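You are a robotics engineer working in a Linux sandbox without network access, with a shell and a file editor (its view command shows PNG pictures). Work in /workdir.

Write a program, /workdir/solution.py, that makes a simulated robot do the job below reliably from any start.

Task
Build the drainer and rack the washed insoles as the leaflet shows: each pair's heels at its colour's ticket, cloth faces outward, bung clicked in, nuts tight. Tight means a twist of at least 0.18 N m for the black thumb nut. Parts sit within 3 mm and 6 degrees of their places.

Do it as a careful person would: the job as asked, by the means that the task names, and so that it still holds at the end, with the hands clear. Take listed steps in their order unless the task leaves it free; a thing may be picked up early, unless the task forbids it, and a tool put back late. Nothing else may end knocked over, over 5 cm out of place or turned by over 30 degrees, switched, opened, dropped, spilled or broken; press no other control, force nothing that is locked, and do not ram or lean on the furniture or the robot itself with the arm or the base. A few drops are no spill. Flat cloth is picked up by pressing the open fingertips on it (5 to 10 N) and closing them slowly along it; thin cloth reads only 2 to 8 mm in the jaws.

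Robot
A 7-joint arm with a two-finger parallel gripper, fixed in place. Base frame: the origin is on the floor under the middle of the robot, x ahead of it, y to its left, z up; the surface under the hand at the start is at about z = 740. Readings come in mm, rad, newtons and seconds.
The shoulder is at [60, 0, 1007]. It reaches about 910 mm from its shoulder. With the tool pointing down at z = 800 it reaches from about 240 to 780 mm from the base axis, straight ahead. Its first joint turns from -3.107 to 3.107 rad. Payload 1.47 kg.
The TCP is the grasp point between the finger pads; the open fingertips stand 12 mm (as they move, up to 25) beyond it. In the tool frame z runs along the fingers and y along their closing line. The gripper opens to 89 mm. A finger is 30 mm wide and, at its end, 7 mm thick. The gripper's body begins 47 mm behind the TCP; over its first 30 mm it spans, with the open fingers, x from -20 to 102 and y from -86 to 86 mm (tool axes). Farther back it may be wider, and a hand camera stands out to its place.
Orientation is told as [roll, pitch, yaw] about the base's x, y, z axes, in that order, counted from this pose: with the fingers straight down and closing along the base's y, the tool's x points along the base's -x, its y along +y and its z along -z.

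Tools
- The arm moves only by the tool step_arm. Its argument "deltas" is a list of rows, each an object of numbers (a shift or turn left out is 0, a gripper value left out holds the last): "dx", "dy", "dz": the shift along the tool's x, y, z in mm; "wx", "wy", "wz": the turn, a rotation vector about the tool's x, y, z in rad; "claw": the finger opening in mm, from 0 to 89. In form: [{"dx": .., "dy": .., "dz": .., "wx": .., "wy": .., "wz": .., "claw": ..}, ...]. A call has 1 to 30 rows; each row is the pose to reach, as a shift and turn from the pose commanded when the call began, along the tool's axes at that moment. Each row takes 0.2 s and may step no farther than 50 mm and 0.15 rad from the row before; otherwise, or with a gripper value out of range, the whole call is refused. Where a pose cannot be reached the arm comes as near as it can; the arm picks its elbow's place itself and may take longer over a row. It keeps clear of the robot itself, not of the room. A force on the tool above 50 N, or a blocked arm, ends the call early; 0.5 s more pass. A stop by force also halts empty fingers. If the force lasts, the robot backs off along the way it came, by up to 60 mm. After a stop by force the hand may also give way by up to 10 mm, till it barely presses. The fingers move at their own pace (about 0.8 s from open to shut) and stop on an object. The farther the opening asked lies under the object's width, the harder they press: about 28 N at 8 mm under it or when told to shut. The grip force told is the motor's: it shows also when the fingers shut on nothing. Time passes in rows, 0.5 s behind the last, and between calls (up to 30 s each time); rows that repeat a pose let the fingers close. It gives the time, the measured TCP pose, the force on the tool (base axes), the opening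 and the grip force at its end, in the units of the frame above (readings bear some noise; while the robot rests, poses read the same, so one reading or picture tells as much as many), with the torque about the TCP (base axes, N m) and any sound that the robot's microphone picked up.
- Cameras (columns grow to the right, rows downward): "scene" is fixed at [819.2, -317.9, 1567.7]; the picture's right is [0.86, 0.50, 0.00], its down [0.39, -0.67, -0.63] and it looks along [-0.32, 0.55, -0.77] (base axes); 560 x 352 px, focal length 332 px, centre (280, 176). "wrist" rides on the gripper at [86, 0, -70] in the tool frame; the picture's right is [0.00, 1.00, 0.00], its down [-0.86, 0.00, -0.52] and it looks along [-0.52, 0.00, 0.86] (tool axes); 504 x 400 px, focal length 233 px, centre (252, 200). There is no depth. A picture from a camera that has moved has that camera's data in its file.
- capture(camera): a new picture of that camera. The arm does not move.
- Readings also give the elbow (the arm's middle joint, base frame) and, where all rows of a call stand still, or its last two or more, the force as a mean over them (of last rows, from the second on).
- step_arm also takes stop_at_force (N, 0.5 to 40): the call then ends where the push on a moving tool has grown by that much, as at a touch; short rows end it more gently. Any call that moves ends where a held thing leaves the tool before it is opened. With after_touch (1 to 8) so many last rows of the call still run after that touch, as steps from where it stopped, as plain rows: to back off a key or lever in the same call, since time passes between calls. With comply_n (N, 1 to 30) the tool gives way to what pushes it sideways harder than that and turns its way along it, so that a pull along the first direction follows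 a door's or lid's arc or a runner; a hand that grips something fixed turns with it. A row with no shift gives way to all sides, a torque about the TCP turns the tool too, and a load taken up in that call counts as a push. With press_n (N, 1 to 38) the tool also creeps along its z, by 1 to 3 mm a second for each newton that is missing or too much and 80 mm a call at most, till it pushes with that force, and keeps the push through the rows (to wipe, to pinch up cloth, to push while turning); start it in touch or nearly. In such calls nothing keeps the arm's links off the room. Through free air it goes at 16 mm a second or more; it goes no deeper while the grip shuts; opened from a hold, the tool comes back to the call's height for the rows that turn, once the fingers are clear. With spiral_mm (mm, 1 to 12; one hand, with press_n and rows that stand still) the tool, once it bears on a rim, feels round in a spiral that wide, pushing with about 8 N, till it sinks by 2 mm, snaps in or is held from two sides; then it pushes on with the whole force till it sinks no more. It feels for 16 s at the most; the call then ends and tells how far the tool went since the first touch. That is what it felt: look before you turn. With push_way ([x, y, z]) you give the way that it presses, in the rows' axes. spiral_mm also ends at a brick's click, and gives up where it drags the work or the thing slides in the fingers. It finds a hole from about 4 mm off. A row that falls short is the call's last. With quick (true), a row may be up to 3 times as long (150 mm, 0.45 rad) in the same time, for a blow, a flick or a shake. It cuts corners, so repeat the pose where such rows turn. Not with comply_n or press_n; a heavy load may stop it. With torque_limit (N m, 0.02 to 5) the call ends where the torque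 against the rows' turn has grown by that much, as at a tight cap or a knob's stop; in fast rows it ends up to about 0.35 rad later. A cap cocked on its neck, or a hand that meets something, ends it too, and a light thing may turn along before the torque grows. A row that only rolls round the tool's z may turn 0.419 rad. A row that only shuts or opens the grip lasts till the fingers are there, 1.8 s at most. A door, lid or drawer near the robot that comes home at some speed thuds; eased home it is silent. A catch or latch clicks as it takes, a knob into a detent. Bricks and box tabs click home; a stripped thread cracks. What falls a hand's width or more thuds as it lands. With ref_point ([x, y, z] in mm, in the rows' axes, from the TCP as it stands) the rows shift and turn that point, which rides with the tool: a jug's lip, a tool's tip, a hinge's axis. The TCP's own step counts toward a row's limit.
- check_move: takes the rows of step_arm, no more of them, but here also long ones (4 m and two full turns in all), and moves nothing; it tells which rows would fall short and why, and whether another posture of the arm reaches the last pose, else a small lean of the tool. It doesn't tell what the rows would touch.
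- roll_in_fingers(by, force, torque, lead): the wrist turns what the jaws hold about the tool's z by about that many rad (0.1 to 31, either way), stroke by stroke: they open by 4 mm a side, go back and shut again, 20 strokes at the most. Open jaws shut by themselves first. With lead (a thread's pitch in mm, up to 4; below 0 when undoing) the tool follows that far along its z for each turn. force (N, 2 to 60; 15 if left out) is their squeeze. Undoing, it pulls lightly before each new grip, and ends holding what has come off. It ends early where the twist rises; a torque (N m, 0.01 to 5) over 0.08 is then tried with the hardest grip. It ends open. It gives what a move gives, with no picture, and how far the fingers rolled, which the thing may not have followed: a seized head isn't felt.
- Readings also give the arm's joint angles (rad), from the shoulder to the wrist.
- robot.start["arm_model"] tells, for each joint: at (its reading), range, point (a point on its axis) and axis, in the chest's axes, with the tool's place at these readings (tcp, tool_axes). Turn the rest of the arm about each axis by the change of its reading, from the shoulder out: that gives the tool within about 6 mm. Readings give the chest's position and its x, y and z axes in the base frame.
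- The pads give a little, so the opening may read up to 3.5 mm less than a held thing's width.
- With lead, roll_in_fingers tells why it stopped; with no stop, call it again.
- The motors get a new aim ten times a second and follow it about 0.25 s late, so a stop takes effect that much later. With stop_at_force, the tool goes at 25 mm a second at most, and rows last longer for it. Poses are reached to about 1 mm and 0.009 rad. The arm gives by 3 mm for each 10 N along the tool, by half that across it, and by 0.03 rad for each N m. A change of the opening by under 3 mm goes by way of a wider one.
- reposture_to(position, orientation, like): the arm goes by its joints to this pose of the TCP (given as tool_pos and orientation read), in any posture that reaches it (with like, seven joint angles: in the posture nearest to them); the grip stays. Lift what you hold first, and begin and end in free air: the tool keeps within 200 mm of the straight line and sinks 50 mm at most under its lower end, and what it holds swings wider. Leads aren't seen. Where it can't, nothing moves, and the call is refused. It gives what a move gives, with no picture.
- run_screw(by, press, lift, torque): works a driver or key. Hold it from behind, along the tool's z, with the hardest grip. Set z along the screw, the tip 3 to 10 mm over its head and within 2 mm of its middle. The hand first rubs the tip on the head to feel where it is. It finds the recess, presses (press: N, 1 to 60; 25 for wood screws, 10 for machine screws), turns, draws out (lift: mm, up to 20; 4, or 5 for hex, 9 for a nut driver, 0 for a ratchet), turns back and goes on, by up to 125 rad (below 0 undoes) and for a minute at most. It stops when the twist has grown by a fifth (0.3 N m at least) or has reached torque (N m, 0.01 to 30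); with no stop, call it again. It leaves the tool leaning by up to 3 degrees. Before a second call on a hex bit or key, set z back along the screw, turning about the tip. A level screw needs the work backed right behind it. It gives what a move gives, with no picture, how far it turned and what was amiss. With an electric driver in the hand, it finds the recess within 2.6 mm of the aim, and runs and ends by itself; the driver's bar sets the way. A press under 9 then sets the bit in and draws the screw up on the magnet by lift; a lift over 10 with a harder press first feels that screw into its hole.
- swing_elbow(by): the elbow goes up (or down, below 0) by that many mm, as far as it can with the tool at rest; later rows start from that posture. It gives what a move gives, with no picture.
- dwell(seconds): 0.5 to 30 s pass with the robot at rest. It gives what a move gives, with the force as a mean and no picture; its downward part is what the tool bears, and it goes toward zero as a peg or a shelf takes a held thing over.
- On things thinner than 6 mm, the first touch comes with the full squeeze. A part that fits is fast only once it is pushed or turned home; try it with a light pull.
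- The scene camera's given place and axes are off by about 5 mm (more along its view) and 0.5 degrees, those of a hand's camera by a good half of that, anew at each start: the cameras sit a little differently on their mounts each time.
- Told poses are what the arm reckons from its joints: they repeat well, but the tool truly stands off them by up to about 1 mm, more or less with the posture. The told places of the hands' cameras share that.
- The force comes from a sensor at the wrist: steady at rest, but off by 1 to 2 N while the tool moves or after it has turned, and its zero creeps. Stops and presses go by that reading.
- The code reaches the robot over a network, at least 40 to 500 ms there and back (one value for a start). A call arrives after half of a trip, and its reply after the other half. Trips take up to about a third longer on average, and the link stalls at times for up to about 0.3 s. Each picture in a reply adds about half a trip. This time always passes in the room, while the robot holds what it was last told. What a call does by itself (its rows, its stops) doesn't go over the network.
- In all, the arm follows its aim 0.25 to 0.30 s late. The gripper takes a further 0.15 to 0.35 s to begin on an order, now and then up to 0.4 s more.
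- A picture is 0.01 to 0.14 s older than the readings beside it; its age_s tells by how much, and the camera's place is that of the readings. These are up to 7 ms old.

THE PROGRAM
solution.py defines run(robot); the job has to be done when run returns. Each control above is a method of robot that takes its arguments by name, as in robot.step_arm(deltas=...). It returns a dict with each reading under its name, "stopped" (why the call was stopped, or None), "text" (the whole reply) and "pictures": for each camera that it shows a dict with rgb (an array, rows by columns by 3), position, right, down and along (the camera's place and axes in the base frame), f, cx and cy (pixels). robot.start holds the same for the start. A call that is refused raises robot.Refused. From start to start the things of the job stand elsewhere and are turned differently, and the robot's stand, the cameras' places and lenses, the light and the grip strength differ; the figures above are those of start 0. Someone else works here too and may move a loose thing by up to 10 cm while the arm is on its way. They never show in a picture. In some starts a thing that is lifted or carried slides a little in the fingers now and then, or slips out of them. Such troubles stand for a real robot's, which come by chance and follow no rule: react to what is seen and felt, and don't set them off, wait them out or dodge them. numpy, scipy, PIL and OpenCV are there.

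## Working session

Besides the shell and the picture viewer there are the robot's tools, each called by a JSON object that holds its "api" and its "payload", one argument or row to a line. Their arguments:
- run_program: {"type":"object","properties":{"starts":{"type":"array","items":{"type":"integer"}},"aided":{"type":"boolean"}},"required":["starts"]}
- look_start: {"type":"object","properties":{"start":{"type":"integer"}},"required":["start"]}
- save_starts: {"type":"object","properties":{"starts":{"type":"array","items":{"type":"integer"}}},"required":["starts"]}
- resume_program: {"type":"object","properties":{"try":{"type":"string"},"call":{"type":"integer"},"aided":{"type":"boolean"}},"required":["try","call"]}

Start 0 reads:
t: 0.0
tool_pos: [377.8, 376.9, 1089.0]
orientation: [-0.002, 0.0, 0.0]
ft_force: [0.0, 0.0, 0.0]
wrist_torque: [0.0, 0.0, 0.0]
gripper_width: 88.7
grasp_force: 0.0
joint angles: [0.866, 0.056, 0.005, 1.627, -0.002, 1.461, -2.271]
elbow: [103.9, 52.0, 1297.1]
chest position: [-0.1, -0.2, 1007.0]
chest axes: [[1.0, 0.0004, 0.0], [-0.0004, 1.0, 0.0], [0.0, 0.0, 1.0]]
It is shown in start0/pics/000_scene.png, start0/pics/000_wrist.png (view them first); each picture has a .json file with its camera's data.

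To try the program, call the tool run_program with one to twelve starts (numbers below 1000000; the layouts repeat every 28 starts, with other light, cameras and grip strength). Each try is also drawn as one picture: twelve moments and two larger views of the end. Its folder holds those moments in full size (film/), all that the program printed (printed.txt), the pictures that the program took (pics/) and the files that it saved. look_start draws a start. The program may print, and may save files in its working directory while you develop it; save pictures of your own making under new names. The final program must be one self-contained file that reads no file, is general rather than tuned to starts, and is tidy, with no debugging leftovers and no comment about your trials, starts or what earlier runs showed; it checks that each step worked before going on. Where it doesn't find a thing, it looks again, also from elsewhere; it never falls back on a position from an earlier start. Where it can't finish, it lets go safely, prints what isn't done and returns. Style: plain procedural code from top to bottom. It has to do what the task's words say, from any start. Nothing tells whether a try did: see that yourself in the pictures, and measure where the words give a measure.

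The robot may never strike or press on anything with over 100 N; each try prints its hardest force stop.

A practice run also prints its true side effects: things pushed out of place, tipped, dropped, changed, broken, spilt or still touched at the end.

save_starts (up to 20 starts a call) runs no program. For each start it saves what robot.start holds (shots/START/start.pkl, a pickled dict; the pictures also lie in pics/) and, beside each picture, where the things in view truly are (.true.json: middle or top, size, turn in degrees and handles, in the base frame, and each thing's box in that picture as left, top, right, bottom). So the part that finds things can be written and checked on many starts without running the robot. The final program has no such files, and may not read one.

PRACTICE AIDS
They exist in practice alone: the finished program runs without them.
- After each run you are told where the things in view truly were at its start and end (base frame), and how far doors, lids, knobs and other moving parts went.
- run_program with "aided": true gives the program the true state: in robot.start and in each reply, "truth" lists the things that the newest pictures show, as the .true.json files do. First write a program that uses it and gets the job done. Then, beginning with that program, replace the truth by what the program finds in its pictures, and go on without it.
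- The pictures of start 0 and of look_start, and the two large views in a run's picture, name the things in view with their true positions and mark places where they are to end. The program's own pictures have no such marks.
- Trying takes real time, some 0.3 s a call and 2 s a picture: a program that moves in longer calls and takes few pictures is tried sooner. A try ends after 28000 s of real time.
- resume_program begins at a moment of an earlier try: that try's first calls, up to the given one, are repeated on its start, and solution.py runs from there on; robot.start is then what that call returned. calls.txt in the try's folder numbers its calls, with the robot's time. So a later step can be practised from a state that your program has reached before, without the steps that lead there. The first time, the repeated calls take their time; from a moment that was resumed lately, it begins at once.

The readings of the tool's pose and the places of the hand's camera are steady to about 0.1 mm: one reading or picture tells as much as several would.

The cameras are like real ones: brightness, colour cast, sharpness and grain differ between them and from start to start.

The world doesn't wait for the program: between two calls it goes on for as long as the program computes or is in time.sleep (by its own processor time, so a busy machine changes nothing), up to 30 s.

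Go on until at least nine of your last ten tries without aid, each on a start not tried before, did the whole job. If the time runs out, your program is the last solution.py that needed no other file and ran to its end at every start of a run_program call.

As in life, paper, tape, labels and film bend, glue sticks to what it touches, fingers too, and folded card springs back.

```bash
cd /workdir; ls -laR . | head -50; cat start0/pics/*.json; nproc; free -g
```

```text
.:
total 16
drwxr-xr-x  4 agent agent 4096 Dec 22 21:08 .
drwxr-xr-x 22 root  root  4096 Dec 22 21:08 ..
drwxr-xr-x  2 agent agent 4096 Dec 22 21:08 pics
drwxr-xr-x  3 agent agent 4096 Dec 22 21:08 start0

./pics:
total 8
drwxr-xr-x 2 agent agent 4096 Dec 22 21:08 .
drwxr-xr-x 4 agent agent 4096 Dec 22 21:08 ..

./start0:
total 12
drwxr-xr-x 3 agent agent 4096 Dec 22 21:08 .
drwxr-xr-x 4 agent agent 4096 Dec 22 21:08 ..
drwxr-xr-x 2 agent agent 4096 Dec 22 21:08 pics

./start0/pics:
total 628
drwxr-xr-x 2 agent agent   4096 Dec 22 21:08 .
drwxr-xr-x 3 agent agent   4096 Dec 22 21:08 ..
-rw-r--r-- 1 agent agent    196 Jan  1  1970 000_scene.json
-rw-r--r-- 1 agent agent 341610 Jan  1  1970 000_scene.png
-rw-r--r-- 1 agent agent    195 Jan  1  1970 000_wrist.json
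-rw-r--r-- 1 agent agent 280954 Jan  1  1970 000_wrist.png
{"position": [819.2, -317.9, 1567.7], "right": [0.8647, 0.5022, 0.0], "down": [0.3891, -0.6699, -0.6324], "along": [-0.3176, 0.5468, -0.7747], "f": 331.7, "cx": 280.0, "cy": 176.0, "age_s": 0.031}{"position": [291.2, 376.5, 1159.1], "right": [-0.0004, 1.0, -0.0016], "down": [0.8558, 0.0011, 0.5174], "along": [0.5174, -0.0012, -0.8558], "f": 233.1, "cx": 252.0, "cy": 200.0, "age_s": 0.039}2
               total        used        free      shared  buff/cache   available
Mem:               3           0           3           0           0           3
Swap:              0           0           0
```

View /workdir/start0/pics/000_scene.png

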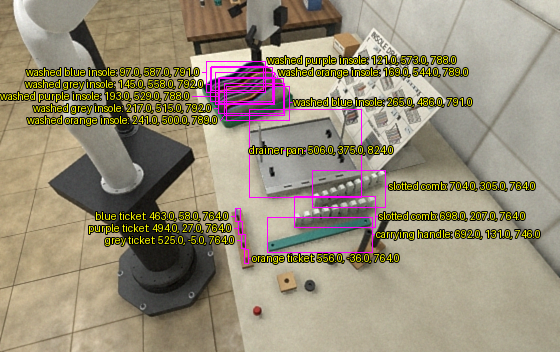

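View /workdir/start0/pics/000_wrist.png

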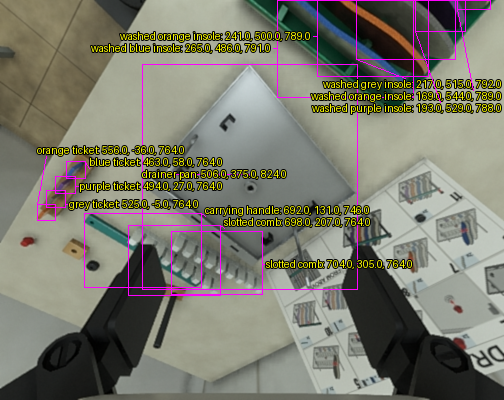

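{"api": "save_starts", "payload": {
  "starts": [0,1,2,3,4,5,6,7,8,9,10,11,12,13,14,15,16,17,18,19]
}}

```text
shots/0: start.pkl, pics/000_scene.true.json, pics/000_wrist.true.json
shots/1: start.pkl, pics/000_scene.true.json, pics/000_wrist.true.json
shots/2: start.pkl, pics/000_scene.true.json, pics/000_wrist.true.json
shots/3: start.pkl, pics/000_scene.true.json, pics/000_wrist.true.json
shots/4: start.pkl, pics/000_scene.true.json, pics/000_wrist.true.json
shots/5: start.pkl, pics/000_scene.true.json, pics/000_wrist.true.json
shots/6: start.pkl, pics/000_scene.true.json, pics/000_wrist.true.json
shots/7: start.pkl, pics/000_scene.true.json, pics/000_wrist.true.json
shots/8: start.pkl, pics/000_scene.true.json, pics/000_wrist.true.json
shots/9: start.pkl, pics/000_scene.true.json, pics/000_wrist.true.json
shots/10: start.pkl, pics/000_scene.true.json, pics/000_wrist.true.json
shots/11: start.pkl, pics/000_scene.true.json, pics/000_wrist.true.json
shots/12: start.pkl, pics/000_scene.true.json, pics/000_wrist.true.json
shots/13: start.pkl, pics/000_scene.true.json, pics/000_wrist.true.json
shots/14: start.pkl, pics/000_scene.true.json, pics/000_wrist.true.json
shots/15: start.pkl, pics/000_scene.true.json, pics/000_wrist.true.json
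shots/16: start.pkl, pics/000_scene.true.json, pics/000_wrist.true.json
shots/17: start.pkl, pics/000_scene.true.json, pics/000_wrist.true.json
shots/18: start.pkl, pics/000_scene.true.json, pics/000_wrist.true.json
shots/19: start.pkl, pics/000_scene.true.json, pics/000_wrist.true.json
```

{"api": "look_start", "payload": {
  "start": 1
}}

```text
t: 0.0
tool_pos: [341.9, -350.1, 1022.3]
orientation: [0.0, -0.002, -0.002]
ft_force: [0.0, 0.0, 0.0]
wrist_torque: [0.0, 0.0, 0.0]
gripper_width: 88.8
grasp_force: 0.0
joint angles: [-0.867, -0.098, -0.024, 1.99, -0.002, 1.248, 2.251]
elbow: [74.0, -19.0, 1304.0]
chest position: [-0.0, -0.1, 1006.9]
chest axes: [[1.0, -0.0002, 0.0], [0.0002, 1.0, 0.0], [0.0, 0.0, 1.0]]
pictures: runs/002_start1/pics/000_scene.png, runs/002_start1/pics/000_wrist.png
```

```bash
cd /workdir; cat shots/0/pics/000_scene.true.json; echo; ls -R shots/0; python3 -c "
import pickle
s=pickle.load(open('shots/0/start.pkl','rb'))
for k,v in s.items():
    if k!='pictures': print(k,v)
    else:
        for c,p in v.items(): print(c,{a:(b if a!='rgb' else b.shape) for a,b in p.items()})
"; python3 -c "import cv2,numpy,scipy,sys;print(cv2.__version__,numpy.__version__,scipy.__version__,sys.version)"; pip list 2>/dev/null
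```

```text
{"time_s": 0.0, "things": [{"name": "drainer pan", "centre": [506.0, 375.0, 824.0], "size": [304.0, 288.0, 169.0], "yaw": 44.0, "tilt": 0, "foot_top_z": [740.0, 909.0], "box": [249, 109, 361, 197]}, {"name": "slotted comb", "centre": [704.0, 305.0, 764.0], "size": [238.0, 14.0, 48.0], "yaw": -127.0, "tilt": 0, "foot_top_z": [740.0, 788.0], "box": [312, 170, 385, 207]}, {"name": "slotted comb", "centre": [698.0, 207.0, 764.0], "size": [238.0, 14.0, 48.0], "yaw": 45.0, "tilt": 0, "foot_top_z": [740.0, 788.0], "box": [294, 196, 375, 227]}, {"name": "washed grey insole", "centre": [217.0, 515.0, 792.0], "size": [6.0, 268.0, 88.0], "yaw": -31.0, "tilt": 0, "foot_top_z": [748.0, 836.0], "box": [218, 78, 283, 113]}, {"name": "washed grey insole", "centre": [145.0, 558.0, 792.0], "size": [6.0, 268.0, 88.0], "yaw": -31.0, "tilt": 0, "foot_top_z": [748.0, 836.0], "box": [210, 67, 272, 101]}, {"name": "grey ticket", "centre": [525.0, -5.0, 764.0], "size": [24.0, 6.0, 40.0], "yaw": -46.0, "tilt": 0, "foot_top_z": [744.0, 784.0], "box": [241, 234, 245, 248]}, {"name": "washed blue insole", "centre": [265.0, 486.0, 791.0], "size": [6.0, 258.0, 85.0], "yaw": -31.0, "tilt": 0, "foot_top_z": [748.0, 833.0], "box": [226, 86, 289, 120]}, {"name": "washed blue insole", "centre": [97.0, 587.0, 791.0], "size": [6.0, 258.0, 85.0], "yaw": -31.0, "tilt": 0, "foot_top_z": [748.0, 833.0], "box": [206, 61, 265, 92]}, {"name": "blue ticket", "centre": [463.0, 58.0, 764.0], "size": [24.0, 6.0, 40.0], "yaw": -46.0, "tilt": 0, "foot_top_z": [744.0, 784.0], "box": [235, 208, 240, 221]}, {"name": "washed orange insole", "centre": [169.0, 544.0, 789.0], "size": [6.0, 250.0, 82.0], "yaw": -31.0, "tilt": 0, "foot_top_z": [748.0, 830.0], "box": [215, 72, 274, 104]}, {"name": "washed orange insole",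 "centre": [241.0, 500.0, 789.0], "size": [6.0, 250.0, 82.0], "yaw": -31.0, "tilt": 0, "foot_top_z": [748.0, 830.0], "box": [224, 83, 284, 115]}, {"name": "orange ticket", "centre": [556.0, -36.0, 764.0], "size": [24.0, 6.0, 40.0], "yaw": -46.0, "tilt": 0, "foot_top_z": [744.0, 784.0], "box": [244, 249, 248, 263]}, {"name": "washed purple insole", "centre": [121.0, 573.0, 788.0], "size": [6.0, 240.0, 79.0], "yaw": -31.0, "tilt": 0, "foot_top_z": [748.0, 827.0], "box": [211, 66, 263, 90]}, {"name": "washed purple insole", "centre": [193.0, 529.0, 788.0], "size": [6.0, 240.0, 79.0], "yaw": -31.0, "tilt": 0, "foot_top_z": [748.0, 827.0], "box": [219, 77, 273, 103]}, {"name": "purple ticket", "centre": [494.0, 27.0, 764.0], "size": [24.0, 6.0, 40.0], "yaw": -46.0, "tilt": 0, "foot_top_z": [744.0, 784.0], "box": [238, 221, 242, 234]}, {"name": "carrying handle", "centre": [692.0, 131.0, 746.0], "size": [304.0, 26.0, 12.0], "yaw": 46.0, "tilt": 0, "foot_top_z": [740.0, 752.0], "box": [267, 217, 372, 252]}]}
shots/0:
pics
start.pkl

shots/0/pics:
000_scene.json
000_scene.png
000_scene.true.json
000_wrist.json
000_wrist.png
000_wrist.true.json
stopped None
text t: 0.0
tool_pos: [377.8, 376.9, 1089.0]
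orientation: [-0.002, 0.0, 0.0]
ft_force: [0.0, 0.0, 0.0]
wrist_torque: [0.0, 0.0, 0.0]
gripper_width: 88.7
grasp_force: 0.0
joint angles: [0.866, 0.056, 0.005, 1.627, -0.002, 1.461, -2.271]
elbow: [103.9, 52.0, 1297.1]
chest position: [-0.1, -0.2, 1007.0]
chest axes: [[1.0, 0.0004, 0.0], [-0.0004, 1.0, 0.0], [0.0, 0.0, 1.0]]
t 0.0
tool_pos [377.8, 376.9, 1089.0]
orientation [-0.002, 0.0, 0.0]
ft_force [0.0, 0.0, 0.0]
wrist_torque [0.0, 0.0, 0.0]
gripper_width 88.7
grasp_force 0.0
joint angles [0.866, 0.056, 0.005, 1.627, -0.002, 1.461, -2.271]
elbow [103.9, 52.0, 1297.1]
chest position [-0.1, -0.2, 1007.0]
chest axes [[1.0, 0.0004, 0.0], [-0.0004, 1.0, 0.0], [0.0, 0.0, 1.0]]
scene {'position': array([ 819.2, -317.9, 1567.7]), 'right': array([0.8647, 0.5022, 0.    ]), 'down': array([ 0.3891, -0.6699, -0.6324]), 'along': array([-0.3176,  0.5468, -0.7747]), 'f': 331.7, 'cx': 280.0, 'cy': 176.0, 'age_s': 0.031, 'rgb': (352, 560, 3)}
wrist {'position': array([ 291.2,  376.5, 1159.1]), 'right': array([-4.0e-04,  1.0e+00, -1.6e-03]), 'down': array([0.8558, 0.0011, 0.5174]), 'along': array([ 0.5174, -0.0012, -0.8558]), 'f': 233.1, 'cx': 252.0, 'cy': 200.0, 'age_s': 0.039, 'rgb': (400, 504, 3)}
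arm_model {'at': [0.86551, 0.05533, 0.00506, 1.6263, -0.00105, 1.46154, -2.27032], 'range': [[-3.05433, 3.05433], [-2.02458, 2.05949], [-3.05433, 3.05433], [-0.05236, 3.15905], [-3.05433, 3.05433], [-1.65806, 3.10669], [-3.05433, 3.05433]], 'point': [[60.0, 0.0, 0.0], [60.0, 0.0, 0.0], [70.5, 12.3, 292.6], [104.3, 52.4, 289.7], [329.2, 319.3, 328.8], [329.2, 319.3, 328.8], [378.1, 377.2, 231.7]], 'axis': [[0.0, 0.0, 1.0], [-0.7614, 0.6483, 0.0], [0.0358, 0.0421, 0.9985], [-0.7647, 0.6444, 0.0003], [0.6404, 0.76, -0.1106], [-0.7648, 0.6443, -0.0008], [-0.0004, -0.0017, -1.0]], 'slides': [False, False, False, False, False, False, False], 'tcp': [378.0, 377.0, 81.9], 'tool_axes': [[-1.0, 0.0006, 0.0004], [0.0006, 1.0, -0.0017], [-0.0004, -0.0017, -1.0]]}
4.12.0 2.3.5 1.16.1 3.13.15 (main, Aug  5 2026, 12:25:43) [GCC 15.3.0]
```

View /workdir/runs/002_start1/pics/000_scene.png

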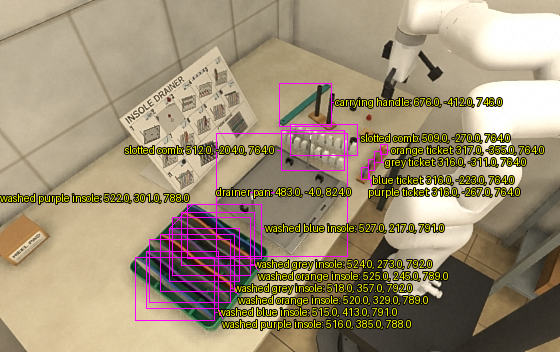

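View /workdir/runs/002_start1/pics/000_wrist.png

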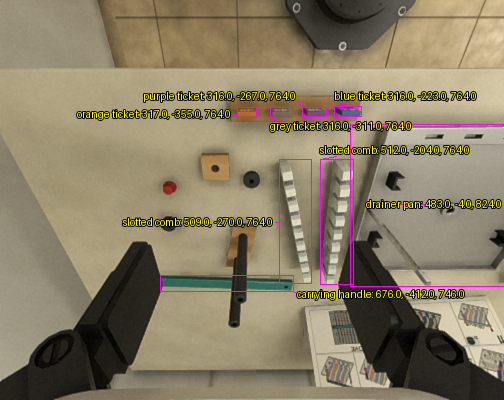

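```bash
cd /workdir; mkdir -p v; cat > mont.py <<'E'
import pickle,cv2,numpy as np,sys
for cam,n,c in (('scene',6,3),('wrist',6,3)):
  for b in range(0,18,n):
    ims=[]
    for i in range(b,b+n):
        s=pickle.load(open(f'shots/{i}/start.pkl','rb'))
        im=s['pictures'][cam]['rgb'][:,:,::-1].copy()
        cv2.putText(im,str(i),(5,20),0,0.7,(0,0,255),2)
        ims.append(im)
    cv2.imwrite(f'v/{cam}{b}.png',np.vstack([np.hstack(ims[j:j+c]) for j in range(0,n,c)]))
E
python3 mont.py; for i in $(seq 0 19); do python3 - <<E
import json,pickle
s=pickle.load(open('shots/$i/start.pkl','rb'))
t=json.load(open('shots/$i/pics/000_scene.true.json'))['things']
print($i,s['tool_pos'],s['pictures']['scene']['position'],s['pictures']['scene']['f'],s['pictures']['wrist']['f'])
for x in t: print('   ',x['name'],x['centre'],x['size'],x['yaw'],x['foot_top_z'])
E
done | head -150
```

```text
0 [377.8, 376.9, 1089.0] [ 819.2 -317.9 1567.7] 331.7 233.1
    drainer pan [506.0, 375.0, 824.0] [304.0, 288.0, 169.0] 44.0 [740.0, 909.0]
    slotted comb [704.0, 305.0, 764.0] [238.0, 14.0, 48.0] -127.0 [740.0, 788.0]
    slotted comb [698.0, 207.0, 764.0] [238.0, 14.0, 48.0] 45.0 [740.0, 788.0]
    washed grey insole [217.0, 515.0, 792.0] [6.0, 268.0, 88.0] -31.0 [748.0, 836.0]
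    washed grey insole [145.0, 558.0, 792.0] [6.0, 268.0, 88.0] -31.0 [748.0, 836.0]
    grey ticket [525.0, -5.0, 764.0] [24.0, 6.0, 40.0] -46.0 [744.0, 784.0]
    washed blue insole [265.0, 486.0, 791.0] [6.0, 258.0, 85.0] -31.0 [748.0, 833.0]
    washed blue insole [97.0, 587.0, 791.0] [6.0, 258.0, 85.0] -31.0 [748.0, 833.0]
    blue ticket [463.0, 58.0, 764.0] [24.0, 6.0, 40.0] -46.0 [744.0, 784.0]
    washed orange insole [169.0, 544.0, 789.0] [6.0, 250.0, 82.0] -31.0 [748.0, 830.0]
    washed orange insole [241.0, 500.0, 789.0] [6.0, 250.0, 82.0] -31.0 [748.0, 830.0]
    orange ticket [556.0, -36.0, 764.0] [24.0, 6.0, 40.0] -46.0 [744.0, 784.0]
    washed purple insole [121.0, 573.0, 788.0] [6.0, 240.0, 79.0] -31.0 [748.0, 827.0]
    washed purple insole [193.0, 529.0, 788.0] [6.0, 240.0, 79.0] -31.0 [748.0, 827.0]
    purple ticket [494.0, 27.0, 764.0] [24.0, 6.0, 40.0] -46.0 [744.0, 784.0]
    carrying handle [692.0, 131.0, 746.0] [304.0, 26.0, 12.0] 46.0 [740.0, 752.0]
1 [341.9, -350.1, 1022.3] [ 104.8  510.  1656.8] 352.2 233.1
    drainer pan [483.0, -4.0, 824.0] [304.0, 288.0, 169.0] -90.0 [740.0, 909.0]
    slotted comb [512.0, -204.0, 764.0] [238.0, 14.0, 48.0] 4.0 [740.0, 788.0]
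    slotted comb [509.0, -270.0, 764.0] [238.0, 14.0, 48.0] 14.0 [740.0, 788.0]
    washed grey insole [524.0, 273.0, 792.0] [6.0, 268.0, 88.0] -86.0 [748.0, 836.0]
    washed grey insole [518.0, 357.0, 792.0] [6.0, 268.0, 88.0] -86.0 [748.0, 836.0]
    grey ticket [316.0, -311.0, 764.0] [24.0, 6.0, 40.0] -90.0 [744.0, 784.0]
    washed blue insole [527.0, 217.0, 791.0] [6.0, 258.0, 85.0] -86.0 [748.0, 833.0]
    washed blue insole [515.0, 413.0, 791.0] [6.0, 258.0, 85.0] -86.0 [748.0, 833.0]
    blue ticket [316.0, -223.0, 764.0] [24.0, 6.0, 40.0] -90.0 [744.0, 784.0]
    washed orange insole [520.0, 329.0, 789.0] [6.0, 250.0, 82.0] -86.0 [748.0, 830.0]
    washed orange insole [525.0, 245.0, 789.0] [6.0, 250.0, 82.0] -86.0 [748.0, 830.0]
    orange ticket [317.0, -355.0, 764.0] [24.0, 6.0, 40.0] -90.0 [744.0, 784.0]
    washed purple insole [516.0, 385.0, 788.0] [6.0, 240.0, 79.0] -86.0 [748.0, 827.0]
    washed purple insole [522.0, 301.0, 788.0] [6.0, 240.0, 79.0] -86.0 [748.0, 827.0]
    purple ticket [316.0, -267.0, 764.0] [24.0, 6.0, 40.0] -90.0 [744.0, 784.0]
    carrying handle [676.0, -412.0, 746.0] [304.0, 26.0, 12.0] -93.0 [740.0, 752.0]
2 [442.9, 134.3, 1015.4] [ 453.  -481.6 1899.7] 483.6 233.1
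    drainer pan [264.0, 413.0, 824.0] [304.0, 288.0, 169.0] -45.0 [740.0, 909.0]
    slotted comb [434.0, 303.0, 764.0] [238.0, 14.0, 48.0] 51.0 [740.0, 788.0]
    slotted comb [496.0, 242.0, 764.0] [238.0, 14.0, 48.0] 58.0 [740.0, 788.0]
    washed grey insole [76.0, 661.0, 792.0] [6.0, 268.0, 88.0] -29.0 [748.0, 836.0]
    washed grey insole [3.0, 702.0, 792.0] [6.0, 268.0, 88.0] -29.0 [748.0, 836.0]
    grey ticket [409.0, 92.0, 764.0] [24.0, 6.0, 40.0] -47.0 [744.0, 784.0]
    washed blue insole [125.0, 633.0, 791.0] [6.0, 258.0, 85.0] -29.0 [748.0, 833.0]
    washed blue insole [-46.0, 729.0, 791.0] [6.0, 258.0, 85.0] -29.0 [748.0, 833.0]
    blue ticket [349.0, 156.0, 764.0] [24.0, 6.0, 40.0] -47.0 [744.0, 784.0]
    washed orange insole [27.0, 688.0, 789.0] [6.0, 250.0, 82.0] -29.0 [748.0, 830.0]
    washed orange insole [101.0, 647.0, 789.0] [6.0, 250.0, 82.0] -29.0 [748.0, 830.0]
    orange ticket [439.0, 60.0, 764.0] [24.0, 6.0, 40.0] -47.0 [744.0, 784.0]
    washed purple insole [-21.0, 715.0, 788.0] [6.0, 240.0, 79.0] -29.0 [748.0, 827.0]
    washed purple insole [52.0, 674.0, 788.0] [6.0, 240.0, 79.0] -29.0 [748.0, 827.0]
    purple ticket [379.0, 124.0, 764.0] [24.0, 6.0, 40.0] -47.0 [744.0, 784.0]
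    carrying handle [609.0, 436.0, 746.0] [304.0, 26.0, 12.0] -41.0 [740.0, 752.0]
3 [462.9, 0.3, 1007.8] [ 934.3 -248.3 1494.9] 330.0 233.1
    drainer pan [410.0, 291.0, 824.0] [304.0, 288.0, 169.0] -44.0 [740.0, 909.0]
    slotted comb [617.0, 181.0, 764.0] [238.0, 14.0, 48.0] 48.0 [740.0, 788.0]
    slotted comb [646.0, 151.0, 764.0] [238.0, 14.0, 48.0] 45.0 [740.0, 788.0]
    washed grey insole [289.0, 561.0, 792.0] [6.0, 268.0, 88.0] -35.0 [748.0, 836.0]
    washed grey insole [220.0, 609.0, 792.0] [6.0, 268.0, 88.0] -35.0 [748.0, 836.0]
    grey ticket [533.0, 11.0, 764.0] [24.0, 6.0, 40.0] -45.0 [744.0, 784.0]
    washed blue insole [334.0, 528.0, 791.0] [6.0, 258.0, 85.0] -35.0 [748.0, 833.0]
    washed blue insole [174.0, 641.0, 791.0] [6.0, 258.0, 85.0] -35.0 [748.0, 833.0]
    blue ticket [470.0, 73.0, 764.0] [24.0, 6.0, 40.0] -45.0 [744.0, 784.0]
    washed orange insole [243.0, 593.0, 789.0] [6.0, 250.0, 82.0] -35.0 [748.0, 830.0]
    washed orange insole [312.0, 545.0, 789.0] [6.0, 250.0, 82.0] -35.0 [748.0, 830.0]
    orange ticket [564.0, -20.0, 764.0] [24.0, 6.0, 40.0] -45.0 [744.0, 784.0]
    washed purple insole [197.0, 625.0, 788.0] [6.0, 240.0, 79.0] -35.0 [748.0, 827.0]
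    washed purple insole [266.0, 577.0, 788.0] [6.0, 240.0, 79.0] -35.0 [748.0, 827.0]
    purple ticket [501.0, 42.0, 764.0] [24.0, 6.0, 40.0] -45.0 [744.0, 784.0]
    carrying handle [770.0, 275.0, 746.0] [304.0, 26.0, 12.0] -43.0 [740.0, 752.0]
4 [459.6, -57.5, 1031.3] [-454.9  938.6 1749.6] 436.6 233.1
    drainer pan [371.0, 318.0, 824.0] [304.0, 288.0, 169.0] -44.0 [740.0, 909.0]
    slotted comb [561.0, 229.0, 764.0] [238.0, 14.0, 48.0] 45.0 [740.0, 788.0]
    slotted comb [554.0, 440.0, 764.0] [238.0, 14.0, 48.0] 111.0 [740.0, 788.0]
    washed grey insole [174.0, 554.0, 792.0] [6.0, 268.0, 88.0] -48.0 [748.0, 836.0]
    washed grey insole [117.0, 616.0, 792.0] [6.0, 268.0, 88.0] -48.0 [748.0, 836.0]
    grey ticket [507.0, -1.0, 764.0] [24.0, 6.0, 40.0] -44.0 [744.0, 784.0]
    washed blue insole [212.0, 513.0, 791.0] [6.0, 258.0, 85.0] -48.0 [748.0, 833.0]
    washed blue insole [79.0, 658.0, 791.0] [6.0, 258.0, 85.0] -48.0 [748.0, 833.0]
    blue ticket [444.0, 60.0, 764.0] [24.0, 6.0, 40.0] -44.0 [744.0, 784.0]
    washed orange insole [136.0, 596.0, 789.0] [6.0, 250.0, 82.0] -48.0 [748.0, 830.0]
    washed orange insole [193.0, 534.0, 789.0] [6.0, 250.0, 82.0] -48.0 [748.0, 830.0]
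    orange ticket [539.0, -32.0, 764.0] [24.0, 6.0, 40.0] -44.0 [744.0, 784.0]
    washed purple insole [98.0, 637.0, 788.0] [6.0, 240.0, 79.0] -48.0 [748.0, 827.0]
    washed purple insole [155.0, 575.0, 788.0] [6.0, 240.0, 79.0] -48.0 [748.0, 827.0]
    purple ticket [476.0, 29.0, 764.0] [24.0, 6.0, 40.0] -44.0 [744.0, 784.0]
    carrying handle [654.0, 200.0, 746.0] [304.0, 26.0, 12.0] 33.0 [740.0, 752.0]
5 [372.7, 274.6, 1069.6] [ 487.  -515.4 1875.5] 462.5 233.1
    drainer pan [411.0, 350.0, 824.0] [304.0, 288.0, 169.0] -44.0 [740.0, 909.0]
    slotted comb [602.0, 256.0, 764.0] [238.0, 14.0, 48.0] 49.0 [740.0, 788.0]
    slotted comb [641.0, 221.0, 764.0] [238.0, 14.0, 48.0] 42.0 [740.0, 788.0]
    washed grey insole [180.0, 524.0, 792.0] [6.0, 268.0, 88.0] -59.0 [748.0, 836.0]
    washed grey insole [136.0, 595.0, 792.0] [6.0, 268.0, 88.0] -59.0 [748.0, 836.0]
    grey ticket [500.0, 43.0, 764.0] [24.0, 6.0, 40.0] -57.0 [744.0, 784.0]
    washed blue insole [209.0, 476.0, 791.0] [6.0, 258.0, 85.0] -59.0 [748.0, 833.0]
    washed blue insole [107.0, 643.0, 791.0] [6.0, 258.0, 85.0] -59.0 [748.0, 833.0]
    blue ticket [452.0, 117.0, 764.0] [24.0, 6.0, 40.0] -57.0 [744.0, 784.0]
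    washed orange insole [151.0, 571.0, 789.0] [6.0, 250.0, 82.0] -59.0 [748.0, 830.0]
    washed orange insole [195.0, 500.0, 789.0] [6.0, 250.0, 82.0] -59.0 [748.0, 830.0]
    orange ticket [524.0, 6.0, 764.0] [24.0, 6.0, 40.0] -57.0 [744.0, 784.0]
    washed purple insole [122.0, 619.0, 788.0] [6.0, 240.0, 79.0] -59.0 [748.0, 827.0]
    washed purple insole [166.0, 548.0, 788.0] [6.0, 240.0, 79.0] -59.0 [748.0, 827.0]
    purple ticket [476.0, 80.0, 764.0] [24.0, 6.0, 40.0] -57.0 [744.0, 784.0]
    carrying handle [725.0, 242.0, 746.0] [304.0, 26.0, 12.0] 44.0 [740.0, 752.0]
6 [427.7, -320.3, 1051.9] [  18.6 -820.8 1430.4] 338.3 233.1
    drainer pan [484.0, -44.0, 824.0] [304.0, 288.0, 169.0] 179.0 [740.0, 909.0]
    slotted comb [254.0, -67.0, 764.0] [238.0, 14.0, 48.0] 91.0 [740.0, 788.0]
    slotted comb [706.0, -494.0, 764.0] [238.0, 14.0, 48.0] 11.0 [740.0, 788.0]
    washed grey insole [457.0, 270.0, 792.0] [6.0, 268.0, 88.0] -72.0 [748.0, 836.0]
    washed grey insole [432.0, 350.0, 792.0] [6.0, 268.0, 88.0] -72.0 [748.0, 836.0]
    grey ticket [317.0, -335.0, 764.0] [24.0, 6.0, 40.0] -85.0 [744.0, 784.0]
    washed blue insole [474.0, 217.0, 791.0] [6.0, 258.0, 85.0] -72.0 [748.0, 833.0]
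    washed blue insole [415.0, 404.0, 791.0] [6.0, 258.0, 85.0] -72.0 [748.0, 833.0]
    blue ticket [309.0, -247.0, 764.0] [24.0, 6.0, 40.0] -85.0 [744.0, 784.0]
    washed orange insole [440.0, 324.0, 789.0] [6.0, 250.0, 82.0] -72.0 [748.0, 830.0]
    washed orange insole [466.0, 244.0, 789.0] [6.0, 250.0, 82.0] -72.0 [748.0, 830.0]
    orange ticket [322.0, -379.0, 764.0] [24.0, 6.0, 40.0] -85.0 [744.0, 784.0]
    washed purple insole [423.0, 377.0, 788.0] [6.0, 240.0, 79.0] -72.0 [748.0, 827.0]
    washed purple insole [449.0, 297.0, 788.0] [6.0, 240.0, 79.0] -72.0 [748.0, 827.0]
    purple ticket [313.0, -291.0, 764.0] [24.0, 6.0, 40.0] -85.0 [744.0, 784.0]
    carrying handle [585.0, -287.0, 746.0] [304.0, 26.0, 12.0] -4.0 [740.0, 752.0]
7 [454.2, -91.3, 1040.2] [ 281.5 -634.4 1631.3] 330.8 233.1
    drainer pan [405.0, 39.0, 824.0] [304.0, 288.0, 169.0] -89.0 [740.0, 909.0]
    slotted comb [495.0, -150.0, 764.0] [238.0, 14.0, 48.0] 0.0 [740.0, 788.0]
    slotted comb [438.0, -197.0, 764.0] [238.0, 14.0, 48.0] -3.0 [740.0, 788.0]
    washed grey insole [480.0, 349.0, 792.0] [6.0, 268.0, 88.0] -102.0 [748.0, 836.0]
    washed grey insole [497.0, 431.0, 792.0] [6.0, 268.0, 88.0] -102.0 [748.0, 836.0]
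    grey ticket [276.0, -293.0, 764.0] [24.0, 6.0, 40.0] -91.0 [744.0, 784.0]
    washed blue insole [468.0, 294.0, 791.0] [6.0, 258.0, 85.0] -102.0 [748.0, 833.0]
    washed blue insole [509.0, 486.0, 791.0] [6.0, 258.0, 85.0] -102.0 [748.0, 833.0]
    washed orange insole [491.0, 404.0, 789.0] [6.0, 250.0, 82.0] -102.0 [748.0, 830.0]
    washed orange insole [474.0, 322.0, 789.0] [6.0, 250.0, 82.0] -102.0 [748.0, 830.0]
    orange ticket [275.0, -337.0, 764.0] [24.0, 6.0, 40.0] -91.0 [744.0, 784.0]
    washed purple insole [503.0, 459.0, 788.0] [6.0, 240.0, 79.0] -102.0 [748.0, 827.0]
    washed purple insole [485.0, 377.0, 788.0] [6.0, 240.0, 79.0] -102.0 [748.0, 827.0]
    carrying handle [489.0, -267.0, 746.0] [304.0, 26.0, 12.0] 2.0 [740.0, 752.0]
    handle post [495.0, -353.0, 817.0] [18.0, 18.0, 135.0] -76.0 [750.0, 885.0]
    handle post [553.0, -338.0, 817.0] [18.0, 18.0, 135.0] -76.0 [750.0, 885.0]
8 [391.0, 23.5, 1072.8] [  89.2 -823.9 1450.5] 436.9 233.1
    drainer pan [514.0, -51.0, 824.0] [304.0, 288.0, 169.0] -9.0 [740.0, 909.0]
    slotted comb [563.0, -251.0, 764.0] [238.0, 14.0, 48.0] -3.0 [740.0, 788.0]
    slotted comb [575.0, -296.0, 764.0] [238.0, 14.0, 48.0] -3.0 [740.0, 788.0]
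    washed grey insole [461.0, 251.0, 792.0] [6.0, 268.0, 88.0] -91.0 [748.0, 836.0]
    washed grey insole [463.0, 335.0, 792.0] [6.0, 268.0, 88.0] -91.0 [748.0, 836.0]
    grey ticket [346.0, -348.0, 764.0] [24.0, 6.0, 40.0] -91.0 [744.0, 784.0]
    washed blue insole [460.0, 195.0, 791.0] [6.0, 258.0, 85.0] -91.0 [748.0, 833.0]
    washed blue insole [464.0, 391.0, 791.0] [6.0, 258.0, 85.0] -91.0 [748.0, 833.0]
    blue ticket [348.0, -260.0, 764.0] [24.0, 6.0, 40.0] -91.0 [744.0, 784.0]
    washed orange insole [462.0, 307.0, 789.0] [6.0, 250.0, 82.0] -91.0 [748.0, 830.0]
    washed orange insole [460.0, 223.0, 789.0] [6.0, 250.0, 82.0] -91.0 [748.0, 830.0]
    orange ticket [345.0, -392.0, 764.0] [24.0, 6.0, 40.0] -91.0 [744.0, 784.0]
    washed purple insole [464.0, 363.0, 788.0] [6.0, 240.0, 79.0] -91.0 [748.0, 827.0]Exception ignored on flushing sys.stdout:
BrokenPipeError: [Errno 32] Broken pipe
Exception ignored on flushing sys.stdout:
BrokenPipeError: [Errno 32] Broken pipe
Exception ignored on flushing sys.stdout:
BrokenPipeError: [Errno 32] Broken pipe
Exception ignored on flushing sys.stdout:
BrokenPipeError: [Errno 32] Broken pipe
Exception ignored on flushing sys.stdout:
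BrokenPipeError: [Errno 32] Broken pipe
Exception ignored on flushing sys.stdout:
BrokenPipeError: [Errno 32] Broken pipe
Exception ignored on flushing sys.stdout:
BrokenPipeError: [Errno 32] Broken pipe
Exception ignored on flushing sys.stdout:
BrokenPipeError: [Errno 32] Broken pipe
Exception ignored on flushing sys.stdout:
BrokenPipeError: [Errno 32] Broken pipe
Exception ignored on flushing sys.stdout:
BrokenPipeError: [Errno 32] Broken pipe
Exception ignored on flushing sys.stdout:
BrokenPipeError: [Errno 32] Broken pipe
```

View /workdir/v/scene0.png

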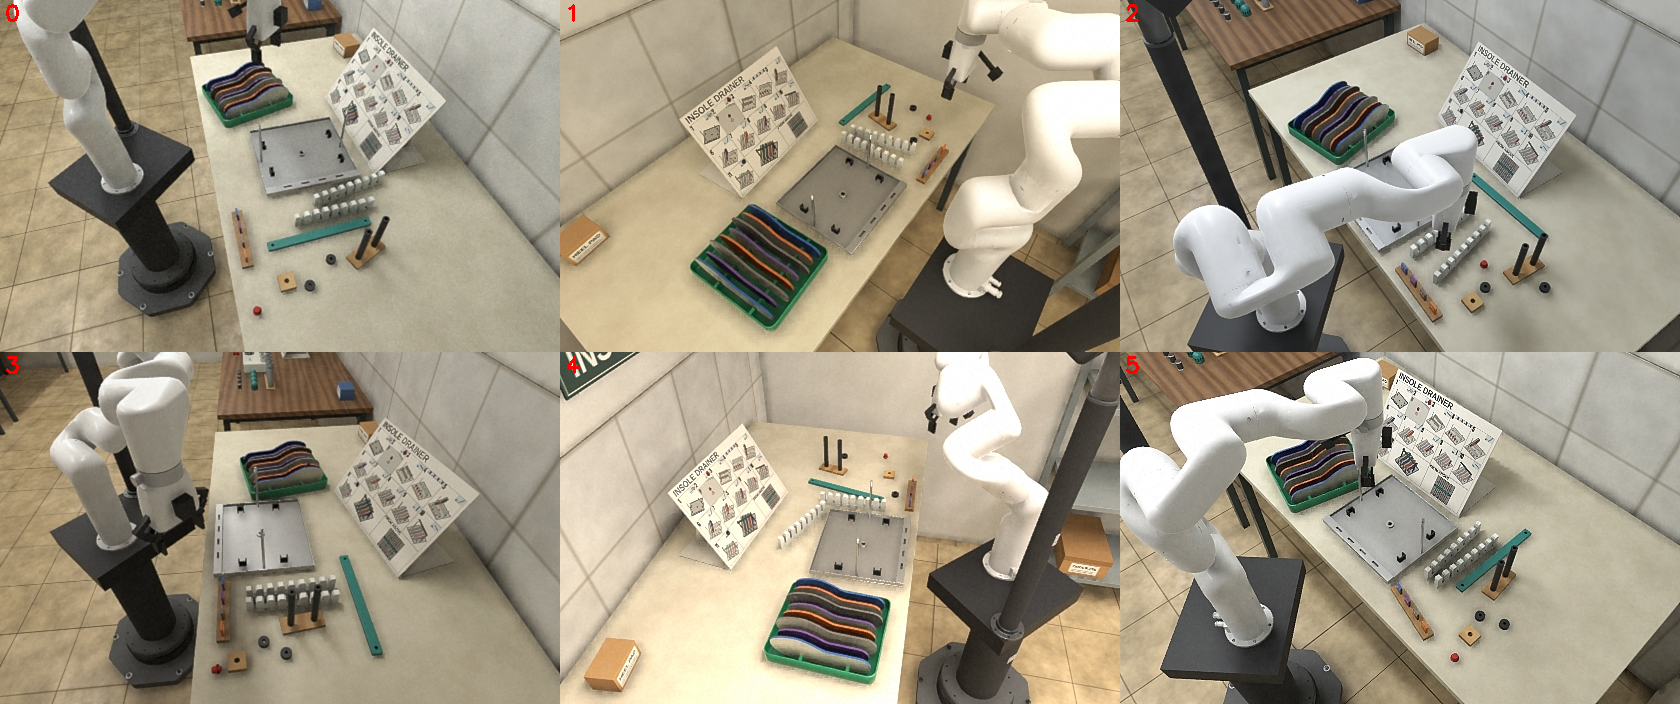

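View /workdir/v/wrist0.png

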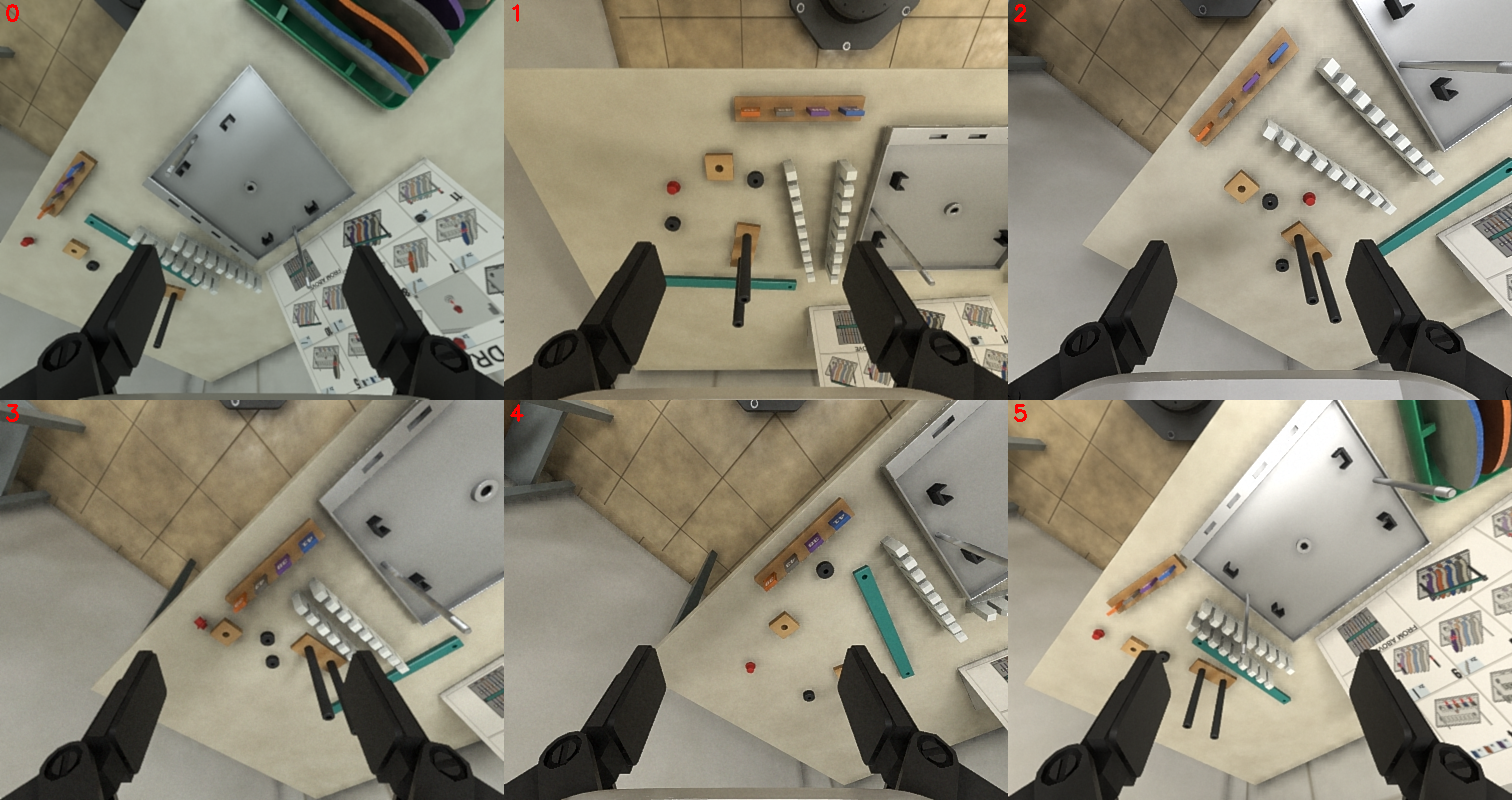

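{"api": "save_starts", "payload": {
  "starts": [20,21,22,23,24,25,26,27,28,29,30,31,32,33,34,35,56,57,84,85]
}}

```text
shots/20: start.pkl, pics/000_scene.true.json, pics/000_wrist.true.json
shots/21: start.pkl, pics/000_scene.true.json, pics/000_wrist.true.json
shots/22: start.pkl, pics/000_scene.true.json, pics/000_wrist.true.json
shots/23: start.pkl, pics/000_scene.true.json, pics/000_wrist.true.json
shots/24: start.pkl, pics/000_scene.true.json, pics/000_wrist.true.json
shots/25: start.pkl, pics/000_scene.true.json, pics/000_wrist.true.json
shots/26: start.pkl, pics/000_scene.true.json, pics/000_wrist.true.json
shots/27: start.pkl, pics/000_scene.true.json, pics/000_wrist.true.json
shots/28: start.pkl, pics/000_scene.true.json, pics/000_wrist.true.json
shots/29: start.pkl, pics/000_scene.true.json, pics/000_wrist.true.json
shots/30: start.pkl, pics/000_scene.true.json, pics/000_wrist.true.json
shots/31: start.pkl, pics/000_scene.true.json, pics/000_wrist.true.json
shots/32: start.pkl, pics/000_scene.true.json, pics/000_wrist.true.json
shots/33: start.pkl, pics/000_scene.true.json, pics/000_wrist.true.json
shots/34: start.pkl, pics/000_scene.true.json, pics/000_wrist.true.json
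shots/35: start.pkl, pics/000_scene.true.json, pics/000_wrist.true.json
shots/56: start.pkl, pics/000_scene.true.json, pics/000_wrist.true.json
shots/57: start.pkl, pics/000_scene.true.json, pics/000_wrist.true.json
shots/84: start.pkl, pics/000_scene.true.json, pics/000_wrist.true.json
shots/85: start.pkl, pics/000_scene.true.json, pics/000_wrist.true.json
```

```bash
cd /workdir; sed -i 's/range(0,18,n)/range(0,36,n)/' mont.py; python3 mont.py; python3 - <<'E'
import json,pickle,glob
names={}
for i in range(36):
    s=pickle.load(open(f'shots/{i}/start.pkl','rb'))
    t=json.load(open(f'shots/{i}/pics/000_scene.true.json'))['things']+json.load(open(f'shots/{i}/pics/000_wrist.true.json'))['things']
    for x in t: names.setdefault(x['name'],x)
    d={}
    for x in t: d.setdefault(x['name'],set()).add((int(x['centre'][0]),int(x['centre'][1]),int(x['yaw'])))
    print(i,'pan',d.get('drainer pan'),'comb',d.get('slotted comb'),'h',d.get('carrying handle'),'blue',d.get('washed blue insole'), s['chest position'])
for k,v in names.items(): print(v)
E
```

```text
0 pan {(506, 375, 44)} comb {(698, 207, 45), (704, 305, -127)} h {(692, 131, 46)} blue {(97, 587, -31), (265, 486, -31)} [-0.1, -0.2, 1007.0]
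1 pan {(483, -4, -90)} comb {(512, -204, 4), (509, -270, 14)} h {(676, -412, -93)} blue {(527, 217, -86), (515, 413, -86)} [-0.0, -0.1, 1006.9]
2 pan {(264, 413, -45)} comb {(496, 242, 58), (434, 303, 51)} h {(609, 436, -41)} blue {(125, 633, -29), (-46, 729, -29)} [0.1, -0.0, 1007.0]
3 pan {(410, 291, -44)} comb {(646, 151, 45), (617, 181, 48)} h {(770, 275, -43)} blue {(174, 641, -35), (334, 528, -35)} [0.1, -0.1, 1006.8]
4 pan {(371, 318, -44)} comb {(561, 229, 45), (554, 440, 111)} h {(654, 200, 33)} blue {(212, 513, -48), (79, 658, -48)} [-0.0, 0.1, 1006.9]
5 pan {(411, 350, -44)} comb {(641, 221, 42), (602, 256, 49)} h {(725, 242, 44)} blue {(107, 643, -59), (209, 476, -59)} [0.2, 0.1, 1006.9]
6 pan {(484, -44, 179)} comb {(254, -67, 91), (706, -494, 11)} h {(585, -287, -4)} blue {(474, 217, -72), (415, 404, -72)} [0.1, 0.2, 1006.9]
7 pan {(405, 39, -89)} comb {(495, -150, 0), (438, -197, -3)} h {(489, -267, 2)} blue {(468, 294, -102), (509, 486, -102)} [-0.0, -0.1, 1007.2]
8 pan {(514, -51, -9)} comb {(575, -296, -3), (563, -251, -3)} h {(542, -354, 2)} blue {(460, 195, -91), (464, 391, -91)} [0.1, -0.2, 1006.9]
9 pan {(399, 325, -42)} comb {(581, 217, 47), (596, 173, 45)} h {(676, 196, 46)} blue {(74, 627, -16), (262, 571, -16)} [-0.0, -0.2, 1007.1]
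10 pan {(393, 399, -46)} comb {(554, 254, -132), (567, 211, 46)} h {(638, 218, 43)} blue {(261, 592, -45), (122, 730, -45)} [-0.1, -0.1, 1006.9]
11 pan {(536, -81, 176)} comb {(299, -457, -87), (584, -292, -12)} h {(532, -363, 0)} blue {(459, 350, -75), (509, 161, -75)} [0.2, -0.2, 1007.2]
12 pan {(457, 41, -88)} comb {(492, -163, -3), (513, -200, 0)} h {(534, -245, 1)} blue {(508, 288, -90), (508, 484, -90)} [0.1, 0.0, 1007.0]
13 pan {(498, 67, -90)} comb {(497, -130, -2), (510, -231, 0)} h {(728, -413, -97)} blue {(557, 480, -93), (546, 285, -93)} [-0.0, 0.1, 1007.0]
14 pan {(486, 100, -170)} comb {(539, -104, 0), (512, -153, -4)} h {(636, -198, 0)} blue {(500, 543, -99), (468, 350, -99)} [-0.0, -0.2, 1007.0]
15 pan {(410, 424, -48)} comb {(553, 264, -151), (569, 568, 121)} h {(694, 278, 39)} blue {(208, 557, -54), (93, 716, -54)} [-0.1, -0.0, 1007.1]
16 pan {(458, 44, -92)} comb {(556, -154, -3), (524, -200, 0)} h {(552, -252, -1)} blue {(494, 310, -90), (495, 506, -90)} [0.0, -0.0, 1007.0]
17 pan {(512, 65, -90)} comb {(558, -133, -4), (608, -205, 172)} h {(556, -264, -1)} blue {(485, 481, -89), (489, 285, -89)} [0.0, -0.0, 1006.8]
18 pan {(468, 312, -136)} comb {(614, 182, 44), (669, 172, 45)} h {(695, 133, 43)} blue {(100, 590, -35), (262, 478, -35)} [-0.1, -0.1, 1007.0]
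19 pan {(509, -52, -88)} comb {(505, -263, -2), (513, -300, 0)} h {(592, -348, -175)} blue {(493, 388, -92), (488, 192, -92)} [-0.0, 0.0, 1006.9]
20 pan {(331, 394, -44)} comb {(511, 258, -131), (490, 519, 126)} h {(570, 247, 44)} blue {(51, 723, -28), (223, 629, -28)} [-0.1, -0.1, 1007.1]
21 pan {(472, -57, -175)} comb {(600, -290, 178), (509, -252, 0)} h {(636, -373, -2)} blue {(497, 406, -89), (502, 210, -89)} [0.1, -0.0, 1007.0]
22 pan {(441, 105, -88)} comb {(446, -83, -2), (513, -150, 0)} h {(567, -196, 2)} blue {(460, 537, -82), (486, 342, -82)} [-0.1, -0.1, 1007.0]
23 pan {(451, 311, -51)} comb {(624, 188, 40), (654, 150, 48)} h {(702, 133, 44)} blue {(259, 457, -44), (118, 593, -44)} [0.1, -0.1, 1006.9]
24 pan {(521, 400, 44)} comb {(678, 192, 54), (639, 250, 48)} h {(734, 159, 48)} blue {(273, 487, -57), (168, 653, -57)} [0.0, -0.2, 1007.0]
25 pan {(359, 438, -42)} comb {(497, 289, 41), (409, 86, 137)} h {(589, 278, 52)} blue {(204, 615, -42), (58, 745, -42)} [0.0, 0.0, 1007.0]
26 pan {(532, 94, -179)} comb {(588, -84, -1), (557, -122, -2)} h {(586, -201, 0)} blue {(603, 315, -87), (593, 511, -87)} [-0.1, 0.1, 1006.9]
27 pan {(425, 297, -47)} comb {(571, 182, 44), (662, 166, 46)} h {(716, 158, 45)} blue {(258, 454, -47), (124, 598, -47)} [0.0, 0.1, 1007.1]
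28 pan {(506, 375, 44)} comb {(698, 207, 45), (704, 305, -127)} h {(692, 131, 46)} blue {(97, 587, -31), (265, 486, -31)} [-0.1, 0.0, 1006.9]
29 pan {(483, -4, -90)} comb {(512, -204, 4), (509, -270, 14)} h {(676, -412, -93)} blue {(527, 217, -86), (515, 413, -86)} [-0.2, 0.1, 1006.9]
30 pan {(264, 413, -45)} comb {(496, 242, 58), (434, 303, 51)} h {(609, 436, -41)} blue {(125, 633, -29), (-46, 729, -29)} [0.0, 0.1, 1007.2]
31 pan {(410, 291, -44)} comb {(646, 151, 45), (617, 181, 48)} h {(770, 275, -43)} blue {(174, 641, -35), (334, 528, -35)} [0.2, -0.1, 1007.2]
32 pan {(371, 318, -44)} comb {(561, 229, 45), (554, 440, 111)} h {(654, 200, 33)} blue {(212, 513, -48), (79, 658, -48)} [-0.2, 0.1, 1007.1]
33 pan {(411, 350, -45)} comb {(641, 221, 42), (602, 256, 49)} h {(725, 242, 44)} blue {(210, 476, -59), (107, 643, -59)} [-0.1, 0.1, 1007.1]
34 pan {(484, -44, 179)} comb {(254, -67, 91), (706, -494, 11)} h {(585, -287, -4)} blue {(474, 217, -72), (415, 404, -72)} [0.2, -0.1, 1007.1]
35 pan {(405, 39, -89)} comb {(495, -150, 0), (438, -197, -3)} h {(490, -267, 2)} blue {(468, 294, -102), (509, 486, -102)} [0.1, 0.1, 1007.0]
{'name': 'drainer pan', 'centre': [506.0, 375.0, 824.0], 'size': [304.0, 288.0, 169.0], 'yaw': 44.0, 'tilt': 0, 'foot_top_z': [740.0, 909.0], 'box': [249, 109, 361, 197]}
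{'name': 'slotted comb', 'centre': [704.0, 305.0, 764.0], 'size': [238.0, 14.0, 48.0], 'yaw': -127.0, 'tilt': 0, 'foot_top_z': [740.0, 788.0], 'box': [312, 170, 385, 207]}
{'name': 'washed grey insole', 'centre': [217.0, 515.0, 792.0], 'size': [6.0, 268.0, 88.0], 'yaw': -31.0, 'tilt': 0, 'foot_top_z': [748.0, 836.0], 'box': [218, 78, 283, 113]}
{'name': 'grey ticket', 'centre': [525.0, -5.0, 764.0], 'size': [24.0, 6.0, 40.0], 'yaw': -46.0, 'tilt': 0, 'foot_top_z': [744.0, 784.0], 'box': [241, 234, 245, 248]}
{'name': 'washed blue insole', 'centre': [265.0, 486.0, 791.0], 'size': [6.0, 258.0, 85.0], 'yaw': -31.0, 'tilt': 0, 'foot_top_z': [748.0, 833.0], 'box': [226, 86, 289, 120]}
{'name': 'blue ticket', 'centre': [463.0, 58.0, 764.0], 'size': [24.0, 6.0, 40.0], 'yaw': -46.0, 'tilt': 0, 'foot_top_z': [744.0, 784.0], 'box': [235, 208, 240, 221]}
{'name': 'washed orange insole', 'centre': [169.0, 544.0, 789.0], 'size': [6.0, 250.0, 82.0], 'yaw': -31.0, 'tilt': 0, 'foot_top_z': [748.0, 830.0], 'box': [215, 72, 274, 104]}
{'name': 'orange ticket', 'centre': [556.0, -36.0, 764.0], 'size': [24.0, 6.0, 40.0], 'yaw': -46.0, 'tilt': 0, 'foot_top_z': [744.0, 784.0], 'box': [244, 249, 248, 263]}
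{'name': 'washed purple insole', 'centre': [121.0, 573.0, 788.0], 'size': [6.0, 240.0, 79.0], 'yaw': -31.0, 'tilt': 0, 'foot_top_z': [748.0, 827.0], 'box': [211, 66, 263, 90]}
{'name': 'purple ticket', 'centre': [494.0, 27.0, 764.0], 'size': [24.0, 6.0, 40.0], 'yaw': -46.0, 'tilt': 0, 'foot_top_z': [744.0, 784.0], 'box': [238, 221, 242, 234]}
{'name': 'carrying handle', 'centre': [692.0, 131.0, 746.0], 'size': [304.0, 26.0, 12.0], 'yaw': 46.0, 'tilt': 0, 'foot_top_z': [740.0, 752.0], 'box': [267, 217, 372, 252]}
{'name': 'handle post', 'centre': [495.0, -353.0, 817.0], 'size': [18.0, 18.0, 135.0], 'yaw': -76.0, 'tilt': 0, 'foot_top_z': [750.0, 885.0], 'box': [320, 239, 332, 267]}
```

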